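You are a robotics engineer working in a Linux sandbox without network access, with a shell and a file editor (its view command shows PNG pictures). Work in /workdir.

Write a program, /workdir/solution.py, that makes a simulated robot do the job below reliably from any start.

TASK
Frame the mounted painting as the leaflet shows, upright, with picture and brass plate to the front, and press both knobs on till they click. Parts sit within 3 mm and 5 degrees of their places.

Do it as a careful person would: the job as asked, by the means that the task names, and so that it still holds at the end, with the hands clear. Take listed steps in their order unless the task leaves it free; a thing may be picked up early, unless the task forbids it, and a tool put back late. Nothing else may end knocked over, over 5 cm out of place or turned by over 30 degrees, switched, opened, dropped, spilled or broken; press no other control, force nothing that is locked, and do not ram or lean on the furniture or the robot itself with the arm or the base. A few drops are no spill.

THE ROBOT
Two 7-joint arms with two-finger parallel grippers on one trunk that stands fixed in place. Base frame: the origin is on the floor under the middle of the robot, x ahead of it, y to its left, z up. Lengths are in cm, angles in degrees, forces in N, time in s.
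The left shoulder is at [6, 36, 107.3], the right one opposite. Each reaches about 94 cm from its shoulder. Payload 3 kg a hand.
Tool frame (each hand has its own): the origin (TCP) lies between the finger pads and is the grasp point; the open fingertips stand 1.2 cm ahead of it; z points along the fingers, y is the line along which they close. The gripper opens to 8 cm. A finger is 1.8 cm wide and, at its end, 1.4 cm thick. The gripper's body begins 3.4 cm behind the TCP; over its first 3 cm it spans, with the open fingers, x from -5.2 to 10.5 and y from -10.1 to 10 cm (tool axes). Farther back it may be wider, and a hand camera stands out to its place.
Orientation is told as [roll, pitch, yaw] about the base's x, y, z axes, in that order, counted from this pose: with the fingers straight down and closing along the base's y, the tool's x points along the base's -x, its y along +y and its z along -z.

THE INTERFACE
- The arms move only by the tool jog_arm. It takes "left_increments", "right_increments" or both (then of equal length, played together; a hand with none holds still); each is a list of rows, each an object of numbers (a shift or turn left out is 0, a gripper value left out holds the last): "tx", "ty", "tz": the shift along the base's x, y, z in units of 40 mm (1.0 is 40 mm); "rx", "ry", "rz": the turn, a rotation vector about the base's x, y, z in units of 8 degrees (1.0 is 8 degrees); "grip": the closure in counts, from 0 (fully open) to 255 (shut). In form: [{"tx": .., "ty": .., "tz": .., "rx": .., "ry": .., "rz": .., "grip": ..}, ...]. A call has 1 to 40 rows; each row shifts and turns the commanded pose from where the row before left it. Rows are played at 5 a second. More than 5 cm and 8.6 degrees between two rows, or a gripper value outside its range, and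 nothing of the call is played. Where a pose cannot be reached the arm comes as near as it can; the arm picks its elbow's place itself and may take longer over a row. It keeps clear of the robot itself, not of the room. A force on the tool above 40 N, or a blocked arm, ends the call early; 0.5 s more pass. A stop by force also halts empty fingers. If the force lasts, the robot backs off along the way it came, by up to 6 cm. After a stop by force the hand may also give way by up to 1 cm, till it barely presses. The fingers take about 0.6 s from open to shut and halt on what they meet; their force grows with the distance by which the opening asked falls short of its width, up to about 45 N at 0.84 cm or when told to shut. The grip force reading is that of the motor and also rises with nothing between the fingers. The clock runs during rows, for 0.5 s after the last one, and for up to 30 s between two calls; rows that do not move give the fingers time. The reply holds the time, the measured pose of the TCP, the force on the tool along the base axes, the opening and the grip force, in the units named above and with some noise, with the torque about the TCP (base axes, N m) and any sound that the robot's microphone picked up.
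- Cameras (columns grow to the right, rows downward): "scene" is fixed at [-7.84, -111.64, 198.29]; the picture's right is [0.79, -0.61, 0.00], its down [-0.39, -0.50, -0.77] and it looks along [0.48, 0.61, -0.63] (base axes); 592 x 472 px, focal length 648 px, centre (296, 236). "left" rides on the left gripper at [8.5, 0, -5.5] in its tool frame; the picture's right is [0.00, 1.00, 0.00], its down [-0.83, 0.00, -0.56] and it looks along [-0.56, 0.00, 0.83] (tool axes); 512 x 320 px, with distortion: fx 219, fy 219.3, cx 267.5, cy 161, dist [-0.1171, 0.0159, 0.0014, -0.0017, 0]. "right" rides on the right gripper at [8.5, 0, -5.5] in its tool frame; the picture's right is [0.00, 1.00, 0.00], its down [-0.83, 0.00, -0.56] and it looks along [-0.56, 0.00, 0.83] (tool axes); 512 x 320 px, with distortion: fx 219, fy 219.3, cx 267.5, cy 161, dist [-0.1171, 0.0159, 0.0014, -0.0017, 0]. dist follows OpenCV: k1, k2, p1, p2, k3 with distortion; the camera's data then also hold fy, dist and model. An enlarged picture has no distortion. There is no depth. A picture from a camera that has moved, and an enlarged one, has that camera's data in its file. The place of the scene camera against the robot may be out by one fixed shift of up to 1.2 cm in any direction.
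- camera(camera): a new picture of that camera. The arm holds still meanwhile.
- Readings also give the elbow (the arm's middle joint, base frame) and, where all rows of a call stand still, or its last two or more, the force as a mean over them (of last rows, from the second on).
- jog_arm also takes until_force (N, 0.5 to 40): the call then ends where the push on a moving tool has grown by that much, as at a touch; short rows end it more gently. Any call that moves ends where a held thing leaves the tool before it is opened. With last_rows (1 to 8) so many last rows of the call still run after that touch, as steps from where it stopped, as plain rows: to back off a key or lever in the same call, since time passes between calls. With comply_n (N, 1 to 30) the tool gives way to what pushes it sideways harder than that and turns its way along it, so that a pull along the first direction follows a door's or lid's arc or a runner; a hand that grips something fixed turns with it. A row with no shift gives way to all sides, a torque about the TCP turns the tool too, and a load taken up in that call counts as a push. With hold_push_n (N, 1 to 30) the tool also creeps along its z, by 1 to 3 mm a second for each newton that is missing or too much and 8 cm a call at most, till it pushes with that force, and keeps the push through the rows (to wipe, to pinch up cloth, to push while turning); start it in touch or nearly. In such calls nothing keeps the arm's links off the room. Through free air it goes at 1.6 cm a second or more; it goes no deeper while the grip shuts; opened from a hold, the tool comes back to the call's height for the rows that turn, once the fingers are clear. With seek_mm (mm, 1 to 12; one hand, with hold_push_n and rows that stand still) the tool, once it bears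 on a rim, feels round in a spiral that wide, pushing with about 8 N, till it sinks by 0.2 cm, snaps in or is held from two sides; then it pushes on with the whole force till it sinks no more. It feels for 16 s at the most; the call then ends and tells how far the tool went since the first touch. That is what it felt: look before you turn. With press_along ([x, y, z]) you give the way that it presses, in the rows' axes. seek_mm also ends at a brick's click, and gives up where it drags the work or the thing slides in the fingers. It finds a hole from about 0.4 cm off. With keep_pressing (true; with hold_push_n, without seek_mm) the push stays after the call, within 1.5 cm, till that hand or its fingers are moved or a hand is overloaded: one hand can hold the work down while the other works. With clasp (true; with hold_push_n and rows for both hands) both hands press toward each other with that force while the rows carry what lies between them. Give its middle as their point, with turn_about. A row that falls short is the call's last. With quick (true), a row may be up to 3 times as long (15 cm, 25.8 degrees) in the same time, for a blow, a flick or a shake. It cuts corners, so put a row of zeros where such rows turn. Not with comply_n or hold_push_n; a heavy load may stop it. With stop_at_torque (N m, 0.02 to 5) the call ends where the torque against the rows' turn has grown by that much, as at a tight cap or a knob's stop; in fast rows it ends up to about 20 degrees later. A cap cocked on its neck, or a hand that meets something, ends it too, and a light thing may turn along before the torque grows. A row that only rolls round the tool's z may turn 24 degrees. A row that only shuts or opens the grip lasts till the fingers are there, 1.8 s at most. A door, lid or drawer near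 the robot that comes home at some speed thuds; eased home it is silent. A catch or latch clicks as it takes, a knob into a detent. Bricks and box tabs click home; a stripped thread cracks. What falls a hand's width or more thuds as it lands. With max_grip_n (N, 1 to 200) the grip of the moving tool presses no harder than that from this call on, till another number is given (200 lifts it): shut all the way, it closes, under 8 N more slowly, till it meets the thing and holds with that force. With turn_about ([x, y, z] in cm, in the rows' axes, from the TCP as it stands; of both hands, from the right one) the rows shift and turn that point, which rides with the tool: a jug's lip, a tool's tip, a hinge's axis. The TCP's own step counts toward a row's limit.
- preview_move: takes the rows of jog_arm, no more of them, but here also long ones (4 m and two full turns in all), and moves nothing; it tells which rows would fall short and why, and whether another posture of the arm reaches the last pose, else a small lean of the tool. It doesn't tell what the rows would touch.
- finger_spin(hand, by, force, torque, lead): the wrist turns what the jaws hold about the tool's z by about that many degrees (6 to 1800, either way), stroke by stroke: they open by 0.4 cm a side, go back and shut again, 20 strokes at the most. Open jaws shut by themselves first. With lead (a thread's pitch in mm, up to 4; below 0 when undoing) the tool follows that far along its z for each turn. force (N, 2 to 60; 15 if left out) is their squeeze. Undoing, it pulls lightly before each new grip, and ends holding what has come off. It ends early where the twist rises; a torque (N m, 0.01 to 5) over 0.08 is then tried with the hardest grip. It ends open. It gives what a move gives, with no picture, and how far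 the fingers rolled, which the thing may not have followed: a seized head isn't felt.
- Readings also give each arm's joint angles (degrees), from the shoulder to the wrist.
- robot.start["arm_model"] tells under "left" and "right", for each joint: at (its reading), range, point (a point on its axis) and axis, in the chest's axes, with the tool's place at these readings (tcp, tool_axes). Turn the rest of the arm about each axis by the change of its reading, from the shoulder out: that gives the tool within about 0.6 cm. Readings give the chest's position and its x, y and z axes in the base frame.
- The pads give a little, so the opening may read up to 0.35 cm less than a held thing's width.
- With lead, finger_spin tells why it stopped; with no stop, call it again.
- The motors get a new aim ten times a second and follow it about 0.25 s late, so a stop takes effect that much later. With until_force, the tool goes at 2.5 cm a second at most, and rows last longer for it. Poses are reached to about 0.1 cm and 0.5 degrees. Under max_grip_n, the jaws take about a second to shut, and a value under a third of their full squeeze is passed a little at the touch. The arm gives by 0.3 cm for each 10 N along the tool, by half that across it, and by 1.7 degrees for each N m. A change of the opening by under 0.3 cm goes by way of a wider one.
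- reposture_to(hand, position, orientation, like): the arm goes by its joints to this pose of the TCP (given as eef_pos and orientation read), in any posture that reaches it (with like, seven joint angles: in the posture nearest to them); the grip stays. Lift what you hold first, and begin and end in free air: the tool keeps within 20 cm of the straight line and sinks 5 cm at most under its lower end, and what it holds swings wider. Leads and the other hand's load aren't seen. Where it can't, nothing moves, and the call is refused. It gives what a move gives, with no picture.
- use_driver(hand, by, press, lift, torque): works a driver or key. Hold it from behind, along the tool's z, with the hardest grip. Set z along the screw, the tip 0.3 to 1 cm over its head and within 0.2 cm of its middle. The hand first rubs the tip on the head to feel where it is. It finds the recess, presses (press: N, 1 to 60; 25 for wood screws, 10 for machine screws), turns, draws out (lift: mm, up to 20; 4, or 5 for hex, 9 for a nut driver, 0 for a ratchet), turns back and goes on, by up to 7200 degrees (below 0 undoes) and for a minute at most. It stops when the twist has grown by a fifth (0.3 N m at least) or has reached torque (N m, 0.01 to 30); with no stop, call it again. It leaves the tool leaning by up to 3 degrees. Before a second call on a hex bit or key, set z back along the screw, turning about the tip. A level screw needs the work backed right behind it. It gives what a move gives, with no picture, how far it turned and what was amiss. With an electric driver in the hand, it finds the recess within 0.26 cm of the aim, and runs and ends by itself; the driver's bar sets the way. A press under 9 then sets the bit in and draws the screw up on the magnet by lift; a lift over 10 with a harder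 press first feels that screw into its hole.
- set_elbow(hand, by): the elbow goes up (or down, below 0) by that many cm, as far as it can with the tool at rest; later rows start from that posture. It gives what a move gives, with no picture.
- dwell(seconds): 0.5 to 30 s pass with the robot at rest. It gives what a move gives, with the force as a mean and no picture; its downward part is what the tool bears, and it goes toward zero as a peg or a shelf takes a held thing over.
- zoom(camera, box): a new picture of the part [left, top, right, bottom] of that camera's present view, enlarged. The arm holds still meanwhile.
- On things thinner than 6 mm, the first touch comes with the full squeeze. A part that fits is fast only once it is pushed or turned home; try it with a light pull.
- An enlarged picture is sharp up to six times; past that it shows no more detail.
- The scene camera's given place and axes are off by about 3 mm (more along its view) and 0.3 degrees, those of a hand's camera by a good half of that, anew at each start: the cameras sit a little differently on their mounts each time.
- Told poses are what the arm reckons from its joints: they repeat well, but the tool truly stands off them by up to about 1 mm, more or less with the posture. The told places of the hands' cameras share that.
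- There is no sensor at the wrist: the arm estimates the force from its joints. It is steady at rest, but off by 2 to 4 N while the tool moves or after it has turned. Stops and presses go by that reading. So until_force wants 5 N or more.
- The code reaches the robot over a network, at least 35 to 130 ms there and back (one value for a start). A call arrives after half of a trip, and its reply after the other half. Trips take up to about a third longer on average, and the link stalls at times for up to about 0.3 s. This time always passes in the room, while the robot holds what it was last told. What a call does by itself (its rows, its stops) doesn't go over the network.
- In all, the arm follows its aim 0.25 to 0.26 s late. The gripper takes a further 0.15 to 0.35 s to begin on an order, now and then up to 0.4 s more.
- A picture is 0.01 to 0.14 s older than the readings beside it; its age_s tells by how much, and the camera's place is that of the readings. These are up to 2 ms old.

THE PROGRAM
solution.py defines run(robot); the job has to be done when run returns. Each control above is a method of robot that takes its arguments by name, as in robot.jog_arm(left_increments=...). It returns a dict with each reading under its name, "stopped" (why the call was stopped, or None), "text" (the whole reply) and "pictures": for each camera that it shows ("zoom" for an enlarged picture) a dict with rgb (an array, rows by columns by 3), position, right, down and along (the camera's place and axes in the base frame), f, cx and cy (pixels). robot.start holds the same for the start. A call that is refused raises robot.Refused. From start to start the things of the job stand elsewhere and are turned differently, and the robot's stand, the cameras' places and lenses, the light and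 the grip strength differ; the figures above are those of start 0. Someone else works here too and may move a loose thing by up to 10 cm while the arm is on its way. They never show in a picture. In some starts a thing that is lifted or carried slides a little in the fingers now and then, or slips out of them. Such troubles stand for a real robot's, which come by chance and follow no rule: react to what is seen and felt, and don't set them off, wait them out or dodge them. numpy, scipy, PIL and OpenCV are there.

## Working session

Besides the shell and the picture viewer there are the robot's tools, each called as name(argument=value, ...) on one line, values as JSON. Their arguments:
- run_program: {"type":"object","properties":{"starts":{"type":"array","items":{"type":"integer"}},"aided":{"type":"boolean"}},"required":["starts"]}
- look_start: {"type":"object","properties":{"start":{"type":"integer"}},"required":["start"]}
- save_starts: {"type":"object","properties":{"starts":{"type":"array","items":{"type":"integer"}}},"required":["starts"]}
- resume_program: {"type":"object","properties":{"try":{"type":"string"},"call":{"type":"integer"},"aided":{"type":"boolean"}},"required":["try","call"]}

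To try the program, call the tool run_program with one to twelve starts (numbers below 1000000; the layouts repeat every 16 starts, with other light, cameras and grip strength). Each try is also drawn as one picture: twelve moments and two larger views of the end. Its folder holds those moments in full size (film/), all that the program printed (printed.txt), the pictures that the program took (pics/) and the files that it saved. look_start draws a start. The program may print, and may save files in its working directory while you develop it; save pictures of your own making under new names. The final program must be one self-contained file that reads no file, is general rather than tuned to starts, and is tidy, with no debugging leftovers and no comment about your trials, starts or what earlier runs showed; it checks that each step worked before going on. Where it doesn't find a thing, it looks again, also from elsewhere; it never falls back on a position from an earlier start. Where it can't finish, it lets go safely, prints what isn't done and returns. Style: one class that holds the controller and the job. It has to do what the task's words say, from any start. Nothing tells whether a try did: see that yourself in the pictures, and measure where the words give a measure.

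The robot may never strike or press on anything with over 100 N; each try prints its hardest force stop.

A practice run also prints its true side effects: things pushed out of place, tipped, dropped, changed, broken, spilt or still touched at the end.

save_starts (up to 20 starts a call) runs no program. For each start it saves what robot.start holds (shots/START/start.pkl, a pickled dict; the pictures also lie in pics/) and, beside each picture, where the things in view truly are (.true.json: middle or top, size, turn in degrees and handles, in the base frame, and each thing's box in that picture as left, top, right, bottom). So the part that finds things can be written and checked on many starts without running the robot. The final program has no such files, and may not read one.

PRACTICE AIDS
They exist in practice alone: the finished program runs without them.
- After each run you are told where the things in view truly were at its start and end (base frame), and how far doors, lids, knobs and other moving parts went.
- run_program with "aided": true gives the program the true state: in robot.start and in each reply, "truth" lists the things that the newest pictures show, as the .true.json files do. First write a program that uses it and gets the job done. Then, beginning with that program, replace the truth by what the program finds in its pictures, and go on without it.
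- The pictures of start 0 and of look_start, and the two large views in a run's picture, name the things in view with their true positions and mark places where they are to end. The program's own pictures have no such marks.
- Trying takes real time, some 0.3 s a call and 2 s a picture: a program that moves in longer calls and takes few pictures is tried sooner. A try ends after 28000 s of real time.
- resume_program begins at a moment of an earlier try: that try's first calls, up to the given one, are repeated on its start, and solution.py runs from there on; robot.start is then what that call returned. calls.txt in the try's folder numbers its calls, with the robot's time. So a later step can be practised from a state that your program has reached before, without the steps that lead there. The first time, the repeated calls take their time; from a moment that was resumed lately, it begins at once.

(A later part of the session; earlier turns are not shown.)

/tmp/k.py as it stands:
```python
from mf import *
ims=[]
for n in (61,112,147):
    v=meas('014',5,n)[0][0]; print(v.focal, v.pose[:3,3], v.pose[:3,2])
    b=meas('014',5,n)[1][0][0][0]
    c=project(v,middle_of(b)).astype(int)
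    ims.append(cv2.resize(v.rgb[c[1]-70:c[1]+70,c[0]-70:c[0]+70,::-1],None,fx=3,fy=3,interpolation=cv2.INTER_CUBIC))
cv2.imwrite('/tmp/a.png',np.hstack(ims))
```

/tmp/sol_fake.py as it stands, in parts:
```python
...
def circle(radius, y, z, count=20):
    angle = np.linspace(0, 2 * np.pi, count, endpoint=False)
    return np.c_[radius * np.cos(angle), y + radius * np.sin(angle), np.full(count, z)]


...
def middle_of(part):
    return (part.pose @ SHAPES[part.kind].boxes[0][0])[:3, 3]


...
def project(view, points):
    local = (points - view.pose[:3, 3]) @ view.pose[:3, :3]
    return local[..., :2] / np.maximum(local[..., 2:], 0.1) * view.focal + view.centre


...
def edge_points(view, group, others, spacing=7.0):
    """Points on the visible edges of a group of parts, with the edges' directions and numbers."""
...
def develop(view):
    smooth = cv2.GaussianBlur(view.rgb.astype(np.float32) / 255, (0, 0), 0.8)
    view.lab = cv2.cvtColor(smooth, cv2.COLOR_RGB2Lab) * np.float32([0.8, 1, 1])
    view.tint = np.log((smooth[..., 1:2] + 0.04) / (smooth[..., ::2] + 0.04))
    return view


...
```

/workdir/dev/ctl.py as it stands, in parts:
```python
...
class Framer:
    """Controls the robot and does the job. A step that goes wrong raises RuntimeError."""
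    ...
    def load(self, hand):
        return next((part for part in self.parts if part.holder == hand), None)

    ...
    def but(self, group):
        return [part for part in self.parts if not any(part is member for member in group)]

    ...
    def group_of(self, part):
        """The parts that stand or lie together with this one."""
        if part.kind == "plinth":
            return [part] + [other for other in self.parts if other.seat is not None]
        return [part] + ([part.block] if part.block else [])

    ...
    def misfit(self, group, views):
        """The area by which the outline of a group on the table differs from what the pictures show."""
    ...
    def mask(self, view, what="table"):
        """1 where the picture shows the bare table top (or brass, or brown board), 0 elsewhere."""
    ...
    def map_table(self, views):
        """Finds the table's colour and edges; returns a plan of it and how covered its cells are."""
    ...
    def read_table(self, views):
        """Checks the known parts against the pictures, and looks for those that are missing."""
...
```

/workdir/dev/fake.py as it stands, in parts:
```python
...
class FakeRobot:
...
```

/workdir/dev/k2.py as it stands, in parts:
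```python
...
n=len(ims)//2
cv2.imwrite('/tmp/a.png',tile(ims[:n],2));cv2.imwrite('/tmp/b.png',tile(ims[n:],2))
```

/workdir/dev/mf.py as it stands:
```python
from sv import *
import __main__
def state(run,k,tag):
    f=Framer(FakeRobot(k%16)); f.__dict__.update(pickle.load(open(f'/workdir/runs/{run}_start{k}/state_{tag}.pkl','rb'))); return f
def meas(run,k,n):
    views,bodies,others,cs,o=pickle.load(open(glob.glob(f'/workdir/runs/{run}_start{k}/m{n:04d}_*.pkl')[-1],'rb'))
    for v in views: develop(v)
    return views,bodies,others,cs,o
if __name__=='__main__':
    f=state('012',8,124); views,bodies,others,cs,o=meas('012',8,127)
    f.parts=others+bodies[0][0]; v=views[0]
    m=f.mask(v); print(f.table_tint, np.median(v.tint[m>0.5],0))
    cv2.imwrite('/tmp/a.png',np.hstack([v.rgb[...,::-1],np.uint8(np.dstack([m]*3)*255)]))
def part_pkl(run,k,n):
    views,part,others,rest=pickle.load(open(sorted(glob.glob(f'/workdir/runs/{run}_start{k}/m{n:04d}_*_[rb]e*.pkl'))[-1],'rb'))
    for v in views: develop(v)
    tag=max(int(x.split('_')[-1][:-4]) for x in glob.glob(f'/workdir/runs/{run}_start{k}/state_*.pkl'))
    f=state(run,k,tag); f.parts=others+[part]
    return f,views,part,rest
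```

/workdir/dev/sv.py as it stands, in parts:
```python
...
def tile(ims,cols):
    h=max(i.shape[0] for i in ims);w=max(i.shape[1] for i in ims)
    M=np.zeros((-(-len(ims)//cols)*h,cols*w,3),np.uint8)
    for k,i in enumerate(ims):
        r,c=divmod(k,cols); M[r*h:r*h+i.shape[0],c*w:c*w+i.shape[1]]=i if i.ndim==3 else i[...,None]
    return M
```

View /workdir/runs/028_start88/film.png

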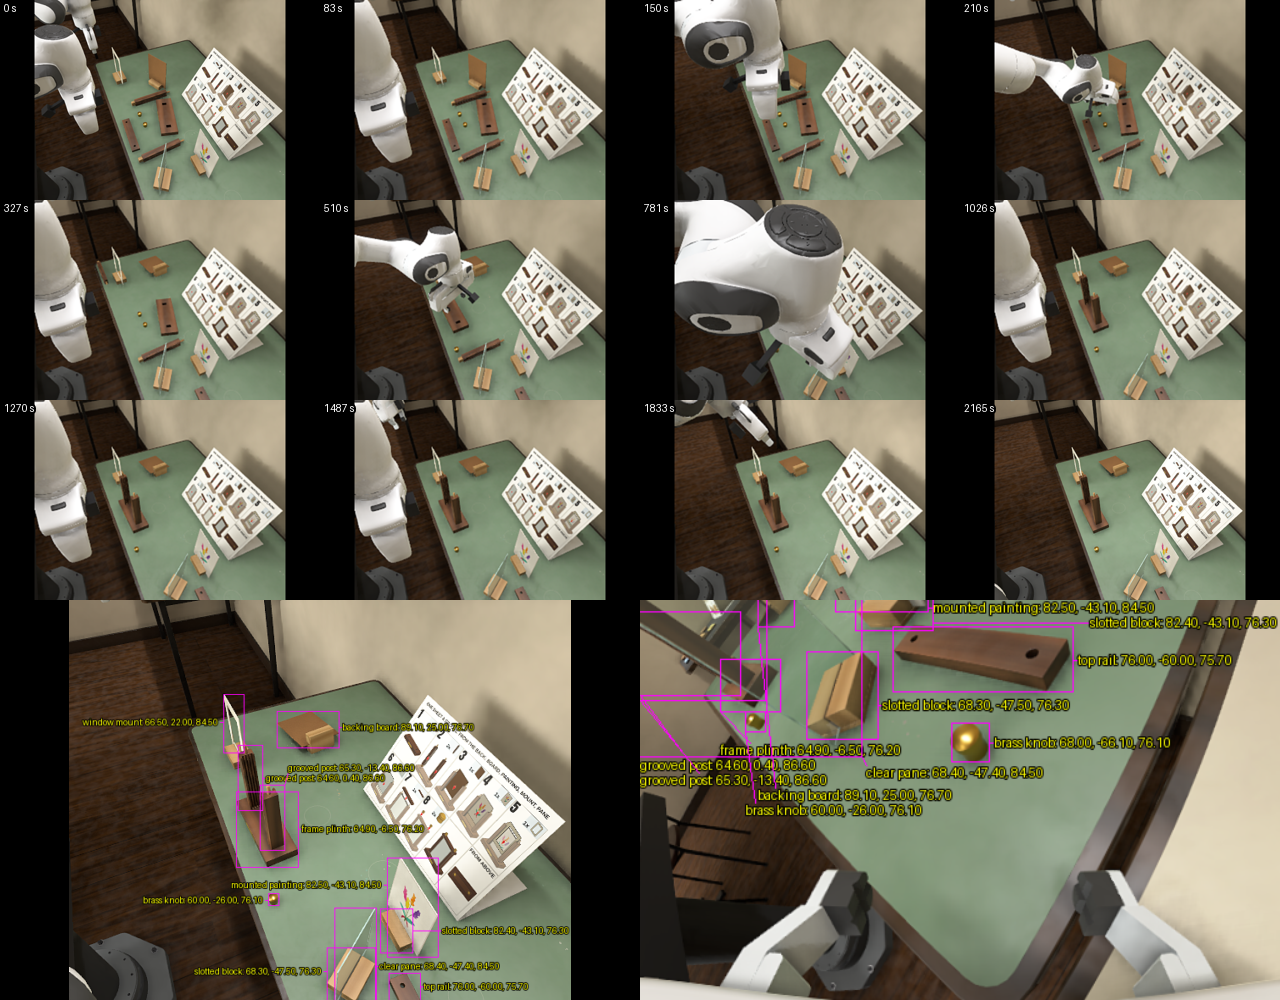

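```bash
cd /workdir/dev; export OMP_NUM_THREADS=1 OPENBLAS_NUM_THREADS=1; cat first.py sv.py k.py; grep -h SURVEY ../runs/028_start{64,84,88}/log.txt | cut -c1-700 | head -12; sed -n 400,621p geo.py
```

```text
from mf import *
for k in map(int,sys.argv[2:]):
    fn=sorted(glob.glob(f'/workdir/runs/{sys.argv[1]}_start{k}/survey_*.pkl'),key=lambda s:int(s.split('_')[-1][:-4]))[0]
    views,parts,tint=pickle.load(open(fn,'rb'))
    for v in views: develop(v)
    f=Framer(FakeRobot(k%16)); f.parts,f.table_tint=parts,tint
    t=time.process_time(); f.read_table(views)
    T=truth(k%16); err=[]
    for p in f.parts:
        c=[np.linalg.norm(np.array(key[1:3])-middle_of(p)[:2]) for key in T if key[0]==p.kind]
        if c and min(c)>0.5: err.append((p.kind,round(min(c),1)))
    print(k,len(f.parts),err,[p.kind for p in f.loose() if is_propped(p)],round(time.process_time()-t),'s',flush=True)
from fake import *
import glob
def load(k):
    f=glob.glob(f'/workdir/runs/01[01]_start{k+16}/survey_*.pkl')[0]
    views,T=pickle.load(open(f,'rb'))
    for v in views: develop(v)
    return views,T
def relab(v):
    v.lab=cv2.cvtColor(cv2.GaussianBlur(v.rgb.astype(np.float32)/255,(0,0),0.8),cv2.COLOR_RGB2Lab)*np.float32([0.8,1,1])
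def tile(ims,cols):
    h=max(i.shape[0] for i in ims);w=max(i.shape[1] for i in ims)
    M=np.zeros((-(-len(ims)//cols)*h,cols*w,3),np.uint8)
    for k,i in enumerate(ims):
        r,c=divmod(k,cols); M[r*h:r*h+i.shape[0],c*w:c*w+i.shape[1]]=i if i.ndim==3 else i[...,None]
    return M
from mf import *
run,k,n,tag=sys.argv[1:5]
f=state(run,int(k),tag)
views,parts,tint=pickle.load(open(f'/workdir/runs/{run}_start{k}/survey_{n}.pkl','rb'))
for v in views: develop(v)
f.parts,f.table_tint=parts,tint
t=time.process_time(); ol=f.locate
def loc(p,*a):
    q=ol(p,*a); print('  locate',p.kind,a[3:],round(q,2),middle_of(p),round(time.process_time()-t)); return q
f.locate=loc
f.read_table(views)
print(len(f.parts),[(p.kind,middle_of(p).round(1).tolist(),round(distance(p.pose,levelled(p.pose))[1]),round(f.match(p,views,0,0),2)) for p in f.loose() if p.kind in('post','rail','knob')])
print('clutter',[(m[:2,3].round(),h.round(1)) for m,h in f.clutter(views)])
ims=[]
for w in views:
    im=w.rgb[:,:,::-1].copy()
    for p in f.parts:
        for u in project(w,edge_points(w,[p],f.but([p]),6.)[0]): cv2.circle(im,(int(u[0]*8),int(u[1]*8)),5,(255,0,255),-1,cv2.LINE_AA,3)
    ims.append(im)
cv2.imwrite('/tmp/a.png',tile(ims,3))
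[25 34s] SURVEY 11 [('leaflet', [106.1, -19.5, 88.2]), ('plinth', [83.1, -18.2, 76.2]), ('pane', [68.7, -47.8, 84.5]), ('mount', [74.8, 18.6, 84.5]), ('rail', [61.5, -14.6, 75.7]), ('post', [81.9, -0.5, 76.6]), ('post', [75.7, -32.8, 76.6]), ('knob', [68.2, -11.0, 76.1]), ('knob', [72.3, -21.7, 76.1])]
[46 94s] SURVEY 13 [('leaflet', [106.2, -19.5, 88.2]), ('plinth', [83.2, -18.1, 76.2]), ('pane', [68.8, -47.8, 84.5]), ('mount', [74.9, 18.6, 84.5]), ('rail', [61.5, -14.6, 75.7]), ('post', [82.0, -0.5, 76.6]), ('post', [75.7, -32.8, 76.6]), ('knob', [68.2, -11.1, 76.1]), ('knob', [72.3, -21.7, 76.1]), ('painting', [84.6, -40.4, 84.5])]
[66 135s] SURVEY 13 [('leaflet', [106.0, -19.4, 88.2]), ('plinth', [83.1, -18.2, 76.2]), ('pane', [68.8, -47.8, 84.5]), ('mount', [74.8, 18.6, 84.5]), ('rail', [61.4, -14.7, 75.7]), ('post', [81.9, -0.5, 76.6]), ('post', [75.6, -32.8, 76.6]), ('knob', [68.1, -11.1, 76.1]), ('knob', [72.3, -21.8, 76.1]), ('painting', [84.5, -40.4, 84.5])]
[139 254s] SURVEY 13 [('leaflet', [106.3, -19.6, 88.2]), ('plinth', [83.2, -18.1, 76.2]), ('pane', [68.8, -47.8, 84.5]), ('mount', [74.9, 18.6, 84.5]), ('post', [82.0, -0.5, 76.6]), ('post', [75.7, -32.8, 76.6]), ('knob', [68.3, -11.0, 76.1]), ('knob', [72.4, -21.7, 76.1]), ('painting', [84.7, -40.4, 84.5]), ('rail', [59.2, -19.1, 75.7])]
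[158 293s] SURVEY 13 [('leaflet', [106.2, -19.4, 88.2]), ('plinth', [83.1, -18.2, 76.2]), ('pane', [68.7, -47.8, 84.5]), ('mount', [74.8, 18.6, 84.5]), ('post', [81.9, -0.5, 76.6]), ('post', [75.7, -32.8, 76.6]), ('knob', [68.2, -11.0, 76.1]), ('knob', [72.3, -21.7, 76.1]), ('painting', [84.6, -40.4, 84.5]), ('rail', [59.1, -19.1, 75.7])]
[177 328s] SURVEY 13 [('leaflet', [106.1, -19.5, 88.2]), ('plinth', [83.1, -18.2, 76.2]), ('pane', [68.6, -47.8, 84.5]), ('mount', [74.7, 18.6, 84.5]), ('post', [81.8, -0.5, 76.6]), ('post', [75.7, -32.8, 76.6]), ('knob', [68.1, -11.1, 76.1]), ('knob', [72.3, -21.8, 76.1]), ('painting', [84.6, -40.4, 84.5]), ('rail', [59.1, -19.1, 75.7])]
[430 728s] SURVEY 13 [('leaflet', [106.2, -19.4, 88.2]), ('plinth', [64.3, -6.1, 76.1]), ('pane', [68.7, -47.7, 84.5]), ('mount', [74.8, 18.6, 84.5]), ('knob', [62.0, 16.1, 76.1]), ('knob', [64.0, -60.2, 76.1]), ('painting', [84.6, -40.4, 84.5]), ('rail', [59.9, -30.0, 75.7])]
[450 766s] SURVEY 13 [('leaflet', [106.1, -19.4, 88.2]), ('plinth', [64.3, -6.1, 76.1]), ('pane', [68.6, -47.7, 84.5]), ('mount', [74.8, 18.6, 84.5]), ('knob', [62.0, 16.0, 76.1]), ('knob', [64.0, -60.1, 76.1]), ('painting', [84.6, -40.4, 84.5]), ('rail', [59.9, -30.0, 75.7])]
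[472 807s] SURVEY 13 [('leaflet', [106.1, -19.5, 88.2]), ('plinth', [64.2, -6.1, 76.1]), ('pane', [68.6, -47.8, 84.5]), ('mount', [74.8, 18.5, 84.5]), ('knob', [61.9, 16.0, 76.1]), ('knob', [63.9, -60.2, 76.1]), ('painting', [84.5, -40.4, 84.5]), ('rail', [59.9, -30.0, 75.7])]
[492 844s] SURVEY 13 [('leaflet', [106.2, -19.5, 88.2]), ('plinth', [64.3, -6.1, 76.1]), ('pane', [68.7, -47.8, 84.5]), ('mount', [74.8, 18.6, 84.5]), ('knob', [61.9, 16.1, 76.1]), ('knob', [63.9, -60.2, 76.1]), ('painting', [84.6, -40.4, 84.5]), ('rail', [59.9, -30.0, 75.7])]
[512 879s] SURVEY 15 [('leaflet', [106.2, -19.5, 88.2]), ('plinth', [64.3, -6.1, 76.1]), ('pane', [68.8, -47.7, 84.5]), ('mount', [74.8, 18.6, 84.5]), ('knob', [61.9, 16.0, 76.1]), ('knob', [64.0, -60.2, 76.1]), ('painting', [84.6, -40.4, 84.5]), ('rail', [59.9, -30.0, 75.7]), ('board', [90.0, 10.3, 84.5])]
[25 36s] SURVEY 5 [('leaflet', [103.2, -24.9, 88.2]), ('pane', [77.6, -42.7, 84.5]), ('rail', [60.3, -24.9, 75.7]), ('post', [76.1, -30.7, 76.6])]
def project(view, points):
    local = (points - view.pose[:3, 3]) @ view.pose[:3, :3]
    return local[..., :2] / np.maximum(local[..., 2:], 0.1) * view.focal + view.centre


def in_picture(view, pixels, border=0):
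    return ((pixels > border) & (pixels < np.array(view.rgb.shape[1::-1]) - 1 - border)).all(-1)


def sample(image, pixels):
    flat = pixels.reshape(-1, pixels.shape[-2], 2).astype(np.float32)
    values = cv2.remap(image, flat, None, cv2.INTER_LINEAR, borderMode=cv2.BORDER_REPLICATE)
    return values.reshape(pixels.shape[:-1] + image.shape[2:])


def hidden(eye, points, boxes, grow=0.0):
    """Which of the points lie behind one of the boxes as seen from the eye."""
    if not boxes or not len(points):
        return np.zeros(len(points), bool)
    poses, halves = stacked(boxes)
    halves = (halves + grow)[:, None]
    start = np.einsum("bki,bk->bi", poses[:, :3, :3], eye - poses[:, :3, 3])[:, None]
    ray = (points - eye) @ poses[:, :3, :3]
    ray[np.abs(ray) < 1e-9] = 1e-9
    a, b = (-halves - start) / ray, (halves - start) / ray
    enter, leave = np.minimum(a, b).max(-1), np.maximum(a, b).min(-1)
    return ((enter < leave) & (enter > 0) & (enter < 1)).any(0)


def edge_points(view, group, others, spacing=7.0):
    """Points on the visible edges of a group of parts, with the edges' directions and numbers."""
    eye = view.pose[:3, 3]
    ends, seen = [], []
    for part in group:
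        edges = SHAPES[part.kind].edges
        sight = unit(apply(inverse(part.pose), eye) - (edges[:, :3] + edges[:, 3:6]) / 2)
        first, second = (sight * edges[:, 6:9]).sum(1), (sight * edges[:, 9:12]).sum(1)
        shown = (first * second <= 0) | ((edges[:, 12] > 0) & (np.minimum(first, second) > 0.12))
        edge_on = part.holder and part.kind in GROOVE_X and np.abs(sight[:, 0]).max() < 0.3
        seen.append(shown & (not edge_on))
        ends.append(apply(part.pose, edges[:, :6].reshape(-1, 2, 3)))
    ends = np.concatenate(ends)[np.concatenate(seen)]
    length = np.linalg.norm(np.diff(project(view, ends), axis=1)[:, 0], axis=1)
    counts = np.where(length > 1.5, np.clip(length / spacing, 1, 120), 0).astype(int)
    number = np.repeat(np.arange(len(ends)), counts)
    share = (np.arange(len(number)) - (np.cumsum(counts) - counts)[number] + 0.5) / counts[number]
    along = (ends[:, 1] - ends[:, 0])[number]
    points = ends[number, 0] + share[:, None] * along
    keep = in_picture(view, project(view, points), 4) & ((points - eye) @ view.pose[:3, 2] > 3)
    solid = [p for p in group + others if p.kind != "pane"]
    keep[keep] = ~(hidden(eye, points[keep], boxes_of([p for p in solid if p.kind != "knob"]), -0.04)
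                   | hidden(eye, points[keep], view.robot, 0.15))
    return points[keep], unit(along[keep]), number[keep]


def edge_normals(view, points, directions):
    pixels = project(view, points)
    tangent = unit(project(view, points + 0.01 * directions) - pixels + 1e-9)
    return pixels, tangent[..., ::-1] * [-1, 1]


def edge_offsets(view, pixels, normals, number, reach):
    """How far along its normal the likeliest picture edge lies from each pixel, and its strength."""
    steps = np.arange(-reach - 2, reach + 2.1, 0.5)
    line = pixels[:, None] + steps[:, None] * normals[:, None]
    beside = 2 * (normals[:, ::-1] * [-1, 1])[:, None]
    profile = sum(sample(view.lab, line + k * beside) for k in (-1, 0, 1)) / 3
    slope = np.linalg.norm(profile[:, 2:] - profile[:, :-2], axis=-1)
    same = (number[1:] == number[:-1])[:, None]
    pooled = slope.copy()
    pooled[1:] += 0.5 * np.where(same, slope[:-1], slope[1:])
    pooled[:-1] += 0.5 * np.where(same, slope[1:], slope[:-1])
    pooled[[0, -1]] += 0.5 * slope[[0, -1]]
    before, here, after = pooled[:, :-2] / 2, pooled[:, 1:-1] / 2, pooled[:, 2:] / 2
    steps = steps[2:-2]
    merit = np.where((here > before) & (here >= after), here / (here + 3), 0) * np.exp(-0.7 * (steps / reach) ** 2)
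    rows, best = np.arange(len(merit)), merit.argmax(1)
    before, here, after = before[rows, best], here[rows, best], after[rows, best]
    offsets = steps[best] + 0.25 * np.clip((after - before) / np.maximum(2 * here - before - after, 1e-6), -1, 1)
    return offsets, np.where(merit[rows, best] > 0, here, 0)


def edge_field(view, blur):
    """The picture's edges as a blurred field of doubled gradient angles."""
    dx, dy = (cv2.Sobel(view.lab, cv2.CV_32F, k, 1 - k) / 8 for k in (1, 0))
    xx, yy, xy = (dx * dx).sum(-1), (dy * dy).sum(-1), (dx * dy).sum(-1)
    return cv2.GaussianBlur(np.dstack([xx - yy, 2 * xy]) / (xx + yy + 2.5)[..., None], (0, 0), blur)


def move_group(group, motion):
    for part in group:
        part.pose = squared(motion @ part.pose)


def edge_weights(number):
    """Weights for the points of numbered edges, so that the long edges don't outvote the short ones."""
    return np.maximum(1, np.bincount(number)[number] / 5) ** -0.6


def likely_motions(views, group, others, motions, grain, count=1):
    """Some of the motions, well apart, that lay the group's edges best on the pictures' edges."""
    scores = np.zeros(len(motions))
    for view in views:
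        points, directions, number = edge_points(view, group, others, 10.0)
        if len(points) < 5:
            continue
        field = edge_field(view, max(1.0, grain * view.focal / np.median(np.linalg.norm(points - view.pose[:3, 3], axis=1))))
        spins = motions[:, :3, :3].transpose(0, 2, 1)
        pixels, normals = edge_normals(view, points @ spins + motions[:, None, :3, 3], directions @ spins)
        doubled = np.stack([normals[..., 0] ** 2 - normals[..., 1] ** 2, 2 * normals[..., 0] * normals[..., 1]], -1)
        scores += ((sample(field, pixels) * doubled).sum(-1) * in_picture(view, pixels)) @ edge_weights(number)
    corners = corners_of(boxes_of(group)[:1]) @ motions[:, :3, :3].transpose(0, 2, 1) + motions[:, None, :3, 3]
    best = []
    for _ in range(count):
        best.append(scores.argmax())
        scores[np.linalg.norm(corners - corners[best[-1]], axis=-1).max(1) < 0.55] = -np.inf
    return list(motions[best])


def plane_motions(frame, reach, step, swing, swing_step):
    """Shifts along a frame's x and y with turns about its z, as motions in the base frame."""
    offsets = np.arange(-reach, reach + 1e-6, step)
    shifts = np.array([shift(x, y) for x in offsets for y in offsets])
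    turns = np.array([turn(Z, a) for a in np.arange(-swing, swing + 1e-6, swing_step)])
    return frame @ (shifts[:, None] @ turns).reshape(-1, 4, 4) @ inverse(frame)


def small_motion(vector):
    return shift(vector[:3]) @ turn(vector[3:6], np.degrees(1))


def fit(views, bodies, others, view_slack=0.0, reaches=(9, 6, 4, 3, 2.5, 2.5)):
    """Lays the edges of rigid groups of parts on the pictures' edges by least squares.

    A body is (group, frame, slack): how far the group may shift along and turn about the
    frame's axes. view_slack tells how far each picture's camera may shift and turn. Returns,
    for each body, the share of its edge points that lie on an edge, and their number.
    """
    slack = [body[2] for body in bodies] + [np.full(6, s) for s in np.broadcast_to(view_slack, len(views))]
    slack = [np.r_[values[:3], np.radians(values[3:])] for values in slack]
    stiffness = 1 / np.maximum(np.concatenate(slack), 1e-6) ** 2
    total = np.zeros(len(stiffness))
    everything = [part for body in bodies for part in body[0]] + others
    for reach in reaches:
        rows, misses, weights, tallies = [], [], [], np.zeros((len(bodies), 3))
        for (v, view), (b, (group, frame, _)) in itertools.product(enumerate(views, len(bodies)), enumerate(bodies)):
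            rest = [part for part in everything if not any(part is member for member in group)]
            points, directions, number = edge_points(view, group, rest)
            if len(points) < 2:
                continue
            pixels, normals = edge_normals(view, points, directions)
            offsets, strength = edge_offsets(view, pixels, normals, number, reach)
            local = apply(inverse(view.pose), points)
            scale = view.focal / local[:, 2:]
            outward = ((pixels - view.centre) * normals).sum(1, keepdims=True)
            slope = np.c_[normals * scale, -outward / local[:, 2:]]
            in_frame = slope @ view.pose[:3, :3].T @ frame[:3, :3]
            row = np.zeros((len(points), len(total)))
            row[:, 6 * b:6 * b + 6] = np.c_[in_frame, np.cross(apply(inverse(frame), points), in_frame)]
            row[:, 6 * v:6 * v + 6] = np.c_[-slope, -np.cross(local, slope)]
            variance = (0.3 ** 2 + (0.02 * scale[:, 0]) ** 2) * np.maximum(1, np.bincount(number)[number] / 5)
            rows.append(row)
            misses.append(offsets)
            weights.append(np.clip(strength - 0.7, 0, 2.5) / 2.5 / variance)
            on_edge = (strength > 1.0) & (np.abs(offsets) < np.maximum(1.5, 0.04 * scale[:, 0]))
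            tallies[b] += edge_weights(number) @ on_edge, edge_weights(number).sum(), len(points)
        if not rows:
            break
        rows, misses, weights = np.concatenate(rows), np.concatenate(misses), np.concatenate(weights)
        step = np.zeros(len(total))
        for width in (1.0, 0.5, 0.35, 0.3):
            weight = weights / (1 + ((misses - rows @ step) / (width * reach)) ** 2) ** 2
            step = np.linalg.solve(rows.T @ (rows * weight[:, None]) + np.diag(stiffness),
                                   rows.T @ (misses * weight) - stiffness * total)
        total += step
        for b, (group, frame, _) in enumerate(bodies):
            move_group(group, frame @ small_motion(step[6 * b:6 * b + 6]) @ inverse(frame))
        for v, view in enumerate(views, len(bodies)):
            view.pose = view.pose @ small_motion(step[6 * v:6 * v + 6])
    return [(found / max(weight, 1), int(count)) for found, weight, count in tallies]


def make_view(camera, picture, pose, robot_boxes):
    return develop(SimpleNamespace(camera=camera, rgb=np.asarray(picture["rgb"]), pose=pose, robot=robot_boxes,
                                   focal=picture["f"], centre=np.array([picture["cx"], picture["cy"]]) - 0.5))


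def develop(view):
    smooth = cv2.GaussianBlur(view.rgb.astype(np.float32) / 255, (0, 0), 0.8)
    view.lab = cv2.cvtColor(smooth, cv2.COLOR_RGB2Lab) * np.float32([0.8, 1, 1])
    view.tint = np.log((smooth[..., 1:2] + 0.04) / (smooth[..., ::2] + 0.04))
    return view


def look_up(view, image, points):
    """The image's values where the points show, and which of the points are in the picture."""
    pixels = project(view, points)
    column, row = (np.clip(pixels[..., k].round(), 0, image.shape[1 - k] - 1).astype(int) for k in (0, 1))
    return image[row, column], in_picture(view, pixels) & ((points - view.pose[:3, 3]) @ view.pose[:3, 2] > 1)


def lattice(middle, half, step):
    """Evenly spread points in a box."""
    axes = [np.linspace(-h, h, 2 * int(h / step) + 1) if h >= step else [0.0] for h in half]
    return apply(middle, np.stack(np.meshgrid(*axes, indexing="ij"), -1))


def footprint(plan, covered, size, yaws, ring=1.0):
    """How well, and where, a rectangle best fits a covered patch of a plan of the table."""
    centre, found = plan[len(plan) // 2, plan.shape[1] // 2], []
    inner, outer = (tuple(2 * int(s / CELL / 2) + 1 for s in size[::-1] + grow) for grow in (-0.2, 2 * ring + 0.5))
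    share = np.prod(inner) / np.prod(outer)
    reach = np.linalg.norm(plan[0, 0] - centre)
    square = lattice(np.eye(4), (reach, reach, 0), CELL)[:, :, 0, :2].astype(np.float32)
    for yaw in yaws:
        spots = square @ turn(Z, yaw)[:2, :2].T.astype(np.float32) + np.float32(centre[:2])
        turned = sample(covered, (spots - np.float32(plan[0, 0, :2]))[..., ::-1] / CELL)
        inside = cv2.blur(turned, inner)
        score = 3 * inside - 2 - (cv2.blur(turned, outer) - share * inside) / (1 - share)
        best = np.unravel_index(score.argmax(), score.shape)
        found.append((float(score[best]), placed(*spots[best], 0, yaw)))
    return max(found, key=lambda entry: entry[0])
```

```bash
cd /workdir/dev; export OMP_NUM_THREADS=1 OPENBLAS_NUM_THREADS=1; cat > k9.py <<'E'
from mf import *
run,k,n=sys.argv[1:4]
f=Framer(FakeRobot(int(k)%16))
views,parts,tint=pickle.load(open(f'/workdir/runs/{run}_start{k}/survey_{n}.pkl','rb'))
for v in views: develop(v)
f.parts,f.table_tint=parts,tint
t=time.process_time(); ol=f.locate
def loc(p,*a):
    q=ol(p,*a); print('  locate',p.kind,a[3:],round(q,2),middle_of(p),round(time.process_time()-t)); return q
f.locate=loc
om=f.match
def m(p,v,*a):
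    q=om(p,v,*a)
    if a in((0,0),(0.75,4.5)) or p.kind=='block': print('     match',p.kind,a,middle_of(p),round(q,2),'misfit',round(f.misfit(f.group_of(p),v),2))
    return q
f.match=m
f.read_table(views)
print(len(f.parts),f.table_tint,f.table_low,f.table_high)
ims=[];ms=[]
for w in views:
    im=w.rgb[:,:,::-1].copy()
    for p in f.parts:
        for u in project(w,edge_points(w,[p],f.but([p]),6.)[0]): cv2.circle(im,(int(u[0]*8),int(u[1]*8)),5,(255,0,255),-1,cv2.LINE_AA,3)
    ims.append(im); ms.append(np.uint8(f.mask(w)*255))
cv2.imwrite('/tmp/a.png',tile(ims,3)); cv2.imwrite('/tmp/b.png',tile(ms,3))
plan,cov=f.map_table(views); cv2.imwrite('/tmp/c.png',cv2.resize(np.uint8(cov[::-1,::-1]*255),None,fx=2,fy=2))
E
python3 k9.py 028 84 25
```

```text
  locate leaflet (False,) 0.64 [103.12 -24.72  88.21] 1
  locate plinth (False,) 0.1 [ 79.91 -15.46  76.2 ] 3
     match block (1.0, 3) [ 78.   -42.93  76.3 ] 0.83 misfit 0.14
  locate block (False,) 0.83 [ 78.   -42.93  76.3 ] 4
     match block (1.0, 3) [71.29  9.31 76.3 ] 0.13 misfit 3.26
  locate block (False,) 0.13 [71.29  9.31 76.3 ] 6
     match pane (0.75, 4.5) [ 77.71 -42.94  84.5 ] 0.89 misfit 0.05
  locate rail (False,) 0.74 [ 60.63 -24.74  75.7 ] 8
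  locate post (False,) 0.52 [ 60.45 -24.91  76.1 ] 13
  locate post (False,) 0.06 [74.  -1.4 76.6] 17
  locate post (True,) 0.57 [73.51 -2.39 79.  ] 30
  locate post (False,) 0.8 [ 76.15 -30.79  76.6 ] 34
  locate knob (False,) 0.0 [0.  0.  1.1] 51
     match leaflet (0, 0) [103.24 -24.9   88.21] 0.89 misfit 0.0
     match pane (0, 0) [ 77.57 -42.75  84.49] 0.97 misfit 0.0
     match rail (0, 0) [ 60.31 -24.91  75.7 ] 1.0 misfit 0.0
     match post (0, 0) [73.18 -2.53 79.  ] 0.49 misfit 0.0
     match post (0, 0) [ 76.13 -30.74  76.6 ] 0.92 misfit 0.0
5 {'right': array([0.1 , 0.26], dtype=float32), 'left': array([0.1 , 0.26], dtype=float32)} [ 54.45 -76.55  70.  ] [125.   43.3  75. ]
```

View /tmp/a.png

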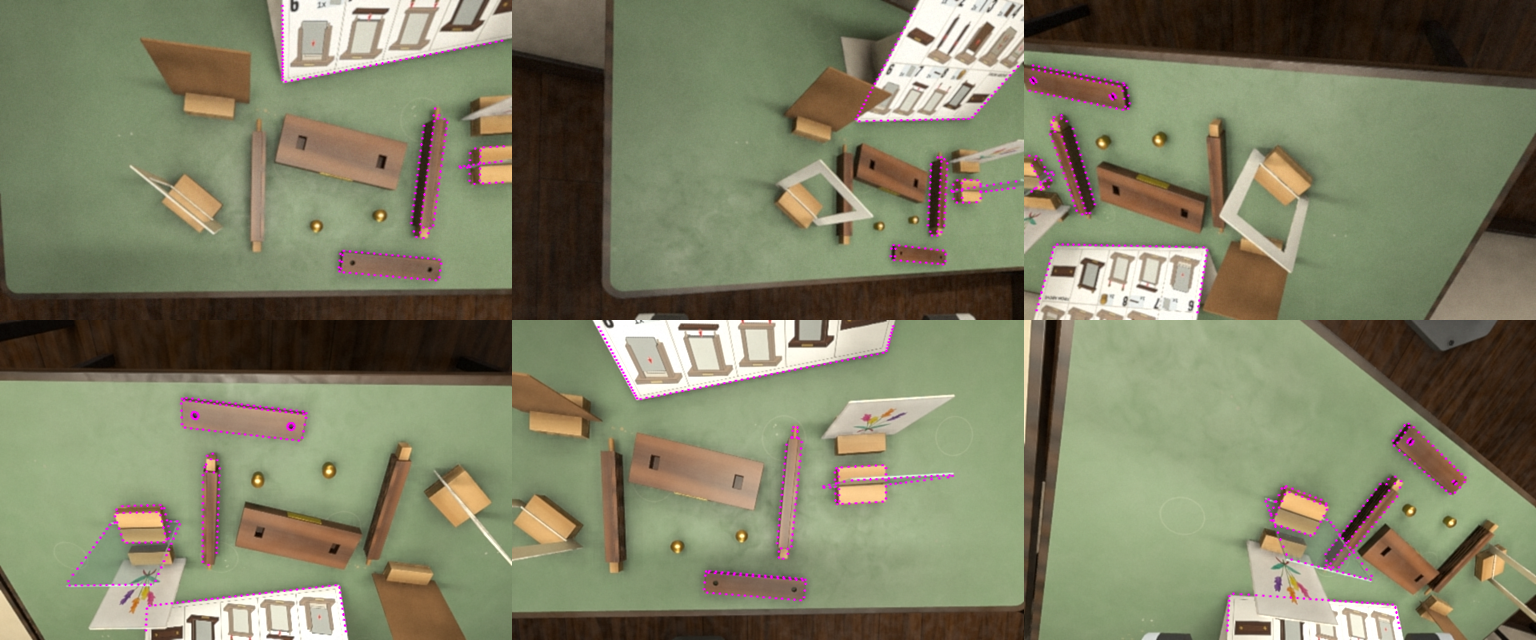

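```bash
cd /workdir/dev; grep -n "def find_one" -A18 ctl_v7.py; grep -n "def read_table" -A28 ctl_v7.py; ./lg 028 67 0 210 200 | grep -v "fit m\|settled\|STATE" | head -90
```

```text
1381:    def find_one(self, kinds, views, plan, covered):
1382-        """Adds the missing part of one of the kinds that the pictures show best; tells whether there was one."""
1383-        trials = []
1384-        for propped in (False, True):
1385-            for kind in kinds:
1386-                if len(self.all_of(kind)) < KIT[kind] and (kind in BARS or not propped):
1387-                    part = new_part(kind, np.eye(4))
1388-                    trials.append((self.locate(part, views, plan, covered, propped) - 0.05 * propped, part))
1389-            quality, part = max(trials, key=lambda trial: trial[0], default=(0, None))
1390-            if quality > 0.6:
1391-                break
1392-        if quality > 0:
1393-            self.parts.append(part)
1394-            if part.kind == "plinth" and max(self.shares(views, "brass", part.pose, PLATE), default=0) < 0.2:
1395-                part.pose = part.pose @ turn(Z, 180)
1396-        return quality > 0
1397-
1398-    def name_sheet(self, pose, views):
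1399-        """How unlike each of the four sheets the one at this pose looks."""
1425:    def read_table(self, views):
1426-        """Checks the known parts against the pictures, and looks for those that are missing."""
1427-        plan, covered = self.map_table(views)
1428-        for part in self.loose():
1429-            before, group = part.pose, self.group_of(part)
1430-            quality = self.match(part, views, 0.5, 0)
1431-            if part.kind == "plinth" and quality < 0.45:
1432-                if self.locate(part, views, plan, covered) < quality + 0.15:
1433-                    move_group(group, before @ inverse(part.pose))
1434-            elif self.held():
1435-                move_group(group, before @ inverse(part.pose))
1436-            elif quality < (0.75 if part.kind in BARS else 0.3):
1437-                self.parts = self.but(group)
1438-        if self.held():
1439-            return
1440-        for kinds in (["leaflet"], ["plinth"], ["block"], BARS, ["knob"]):
1441-            if "knob" in kinds:
1442-                self.measure(views, [self.body(part) for part in self.loose()], ARM_SLACK)
1443-            while self.find_one(kinds, views, plan, covered):
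1444-                pass
1445-            if "block" in kinds:
1446-                self.stock_blocks(views)
1447-        for part in self.loose():
1448-            if self.match(part, views, 0, 0) < 0.55 and not part.home:
1449-                self.parts = self.but(self.group_of(part))
1450-
1451-    def loose(self):
1452-        """One part of each group that stands on the table by itself."""
1453-        return [part for part in self.parts if part.holder is None and part.seat is None
[1 0s] CAL left [ 0. -0.23 0.12 0. 0. 0.03]
[2 0s] CAL right [ 0.18 -0.15 0.14 0. 0. 0.08]
[25 35s] SURVEY 11 [('leaflet', [103.2, -17.0, 88.2]), ('plinth', [81.8, -17.7, 76.2]), ('pane', [65.7, -41.2, 84.5]), ('mount', [75.7, 13.4, 84.5]), ('post', [70.7, 2.7, 76.6]), ('post', [76.0, -32.9
[46 101s] SURVEY 13 [('leaflet', [103.1, -17.0, 88.2]), ('plinth', [81.8, -17.7, 76.2]), ('pane', [65.7, -41.2, 84.5]), ('mount', [75.6, 13.4, 84.5]), ('post', [70.7, 2.6, 76.6]), ('post', [76.0, -32.
[66 142s] SURVEY 15 [('leaflet', [102.8, -16.8, 88.2]), ('plinth', [81.7, -17.7, 76.2]), ('pane', [65.5, -41.2, 84.5]), ('mount', [75.5, 13.3, 84.5]), ('post', [70.5, 2.6, 76.6]), ('post', [75.9, -32.
[73 158s] m0073_003_plinth_refind 0.94 [ 0.14 -0.01 0. -0. 0. -0.07] up 1.0
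[73 158s] examined plinth [ 81.82 -17.69 76.2 ] turned 0 up 1.0 [0.98, 0.92, 0.93, 0.97, 0.98, 0.94]
[82 172s] m0082_004_post_refind 0.69 [-0.01 -0. -0. -0.39 -0.07 0.03] up 0.0
[82 172s] examined post [70.7 2.61 76.79] turned 65 up 0.0 [0.33, 0.31, 0.34, 0.26, 0.43, 0.7]
[82 172s] === park post [70.7 2.61 76.79]
[82 172s] TROUBLE no hand can get at the post ['park', 'park', 'pick', 'grip', 'grip']
[106 219s] SURVEY 15 [('leaflet', [103.2, -17.0, 88.2]), ('plinth', [81.9, -17.6, 76.2]), ('pane', [65.7, -41.2, 84.5]), ('mount', [75.7, 13.4, 84.5]), ('post', [76.1, -32.9, 76.6]), ('rail', [63.9, -
[113 237s] m0113_005_post_refind 0.94 [ 0. 0. -0. -0. -0. -0.] up 0.0
[113 237s] examined post [ 76.08 -32.94 76.6 ] turned 0 up 0.0 [0.93, 0.94, 0.05, 0.7, 0.03, 0.93]
[119 247s] m0119_006_rail_refind 0.94 [-0. 0. -0. -0. 0. -0.] up 1.0
[119 247s] examined rail [ 63.9 -17.15 75.7 ] turned 180 up 1.0 [0.94, 0.94, 0.35, 0.94]
[125 257s] m0125_007_knob_refind 0.67 [ 0.05 -0.02 -2.03 -173.93 20.22 -8.05] up 1.0
[125 257s] examined knob [ 70.48 -13.99 76.1 ] turned 175 up 1.0 []
[132 267s] m0132_008_knob_refind 0.93 [ 0. 0.02 -1.97 -87.57 -151.57 0.64] up 1.0
[132 267s] examined knob [ 72. -24.29 76.1 ] turned 175 up 1.0 []
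[140 279s] m0140_009_post_refind 0.68 [ 0. 0. 0. 0.02 -0.01 0.03] up 0.0
[140 279s] examined post [70.77 2.77 77.15] turned 3 up 0.0 [0.31, 0.28, 0.31, 0.27, 0.31, 0.67]
[140 279s] === park post [70.77 2.77 77.15]
[140 279s] grip post left (0, 0) [-0.45 0. 8.5 ] 0.8
[143 294s] m0143_010_post_refind 0.76 [-0.3 0. 0.27 -1. -0.3 -0.85] up 0.0
[145 299s] jog left {'uf': 9} [70.0, 2.68, 77.91] F [0.4, 0.5, 2.4] w 4.19 []
[146 299s] m0146_011_post_still 1.0 66 [-0.01 -0.04 -0.52 0.6 2.48 -0.49]
[147 301s] hold left post at [-0.4 -0. 8.57] z [ 1. 0. -0.] w 2.18 tool [70.02 2.7 77.83] q [ 16. 53. 13. 85. -13. 40. -142.]
[153 309s] jog left {'uf': 9} [67.57, 25.98, 79.47] F [0.2, 0.8, 0.4] w 2.14 []
[154 311s] jog left {'uf': 6} [67.56, 26.01, 78.21] F [-1.3, 1.7, 0.2] w 2.14 ['stopped in row 7 (left hand): TOUCH
[158 317s] jog left {'uf': 9} [69.59, 34.03, 79.54] F [-0.8, -0.2, 0.5] w 2.14 []
[159 319s] jog left {'uf': 6} [69.61, 34.0, 78.21] F [0.0, -0.3, -0.2] w 2.14 ['stopped in row 7 (left hand): TOUCH
[166 330s] jog left {'uf': 9} [74.03, -4.43, 79.54] F [1.6, -2.9, -0.7] w 2.14 []
[167 332s] jog left {'uf': 6} [74.09, -4.39, 78.4] F [-2.7, 1.9, 1.1] w 2.14 ['stopped in row 7 (left hand): TOUCH
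[168 333s] TROUBLE there is no room for the post ['take_stock', 'park', 'park']
[180 354s] SURVEY 15 [('leaflet', [103.2, -17.0, 88.2]), ('plinth', [81.9, -17.6, 76.2]), ('pane', [65.7, -41.2, 84.5]), ('mount', [75.7, 13.4, 84.5]), ('post', [76.1, -32.9, 76.6]), ('rail', [63.9, -
[180 354s] === park post [73.97 -4.01 81.57]
[186 364s] jog left {'uf': 9} [67.54, 26.01, 79.5] F [0.3, 1.5, -1.1] w 2.14 []
[187 366s] jog left {'uf': 6} [67.65, 25.97, 78.38] F [0.4, -1.7, 2.6] w 2.14 ['stopped in row 7 (left hand): TOUCH
[193 372s] jog left {'uf': 9} [69.6, 33.98, 79.49] F [1.2, -0.2, 0.4] w 2.14 []
[194 374s] jog left {'uf': 6} [69.56, 33.98, 78.32] F [-1.4, 0.7, -1.2] w 2.14 ['stopped in row 6 (left hand): TOUCH
[202 387s] jog left {'uf': 9} [74.0, -4.43, 79.4] F [0.0, -0.9, -0.7] w 2.14 []
[203 388s] jog left {'uf': 6} [74.0, -4.44, 78.32] F [2.4, 2.3, 1.5] w 2.14 ['stopped in row 6 (left hand): TOUCH
[204 390s] TROUBLE there is no room for the post ['take_stock', 'park', 'park']
```

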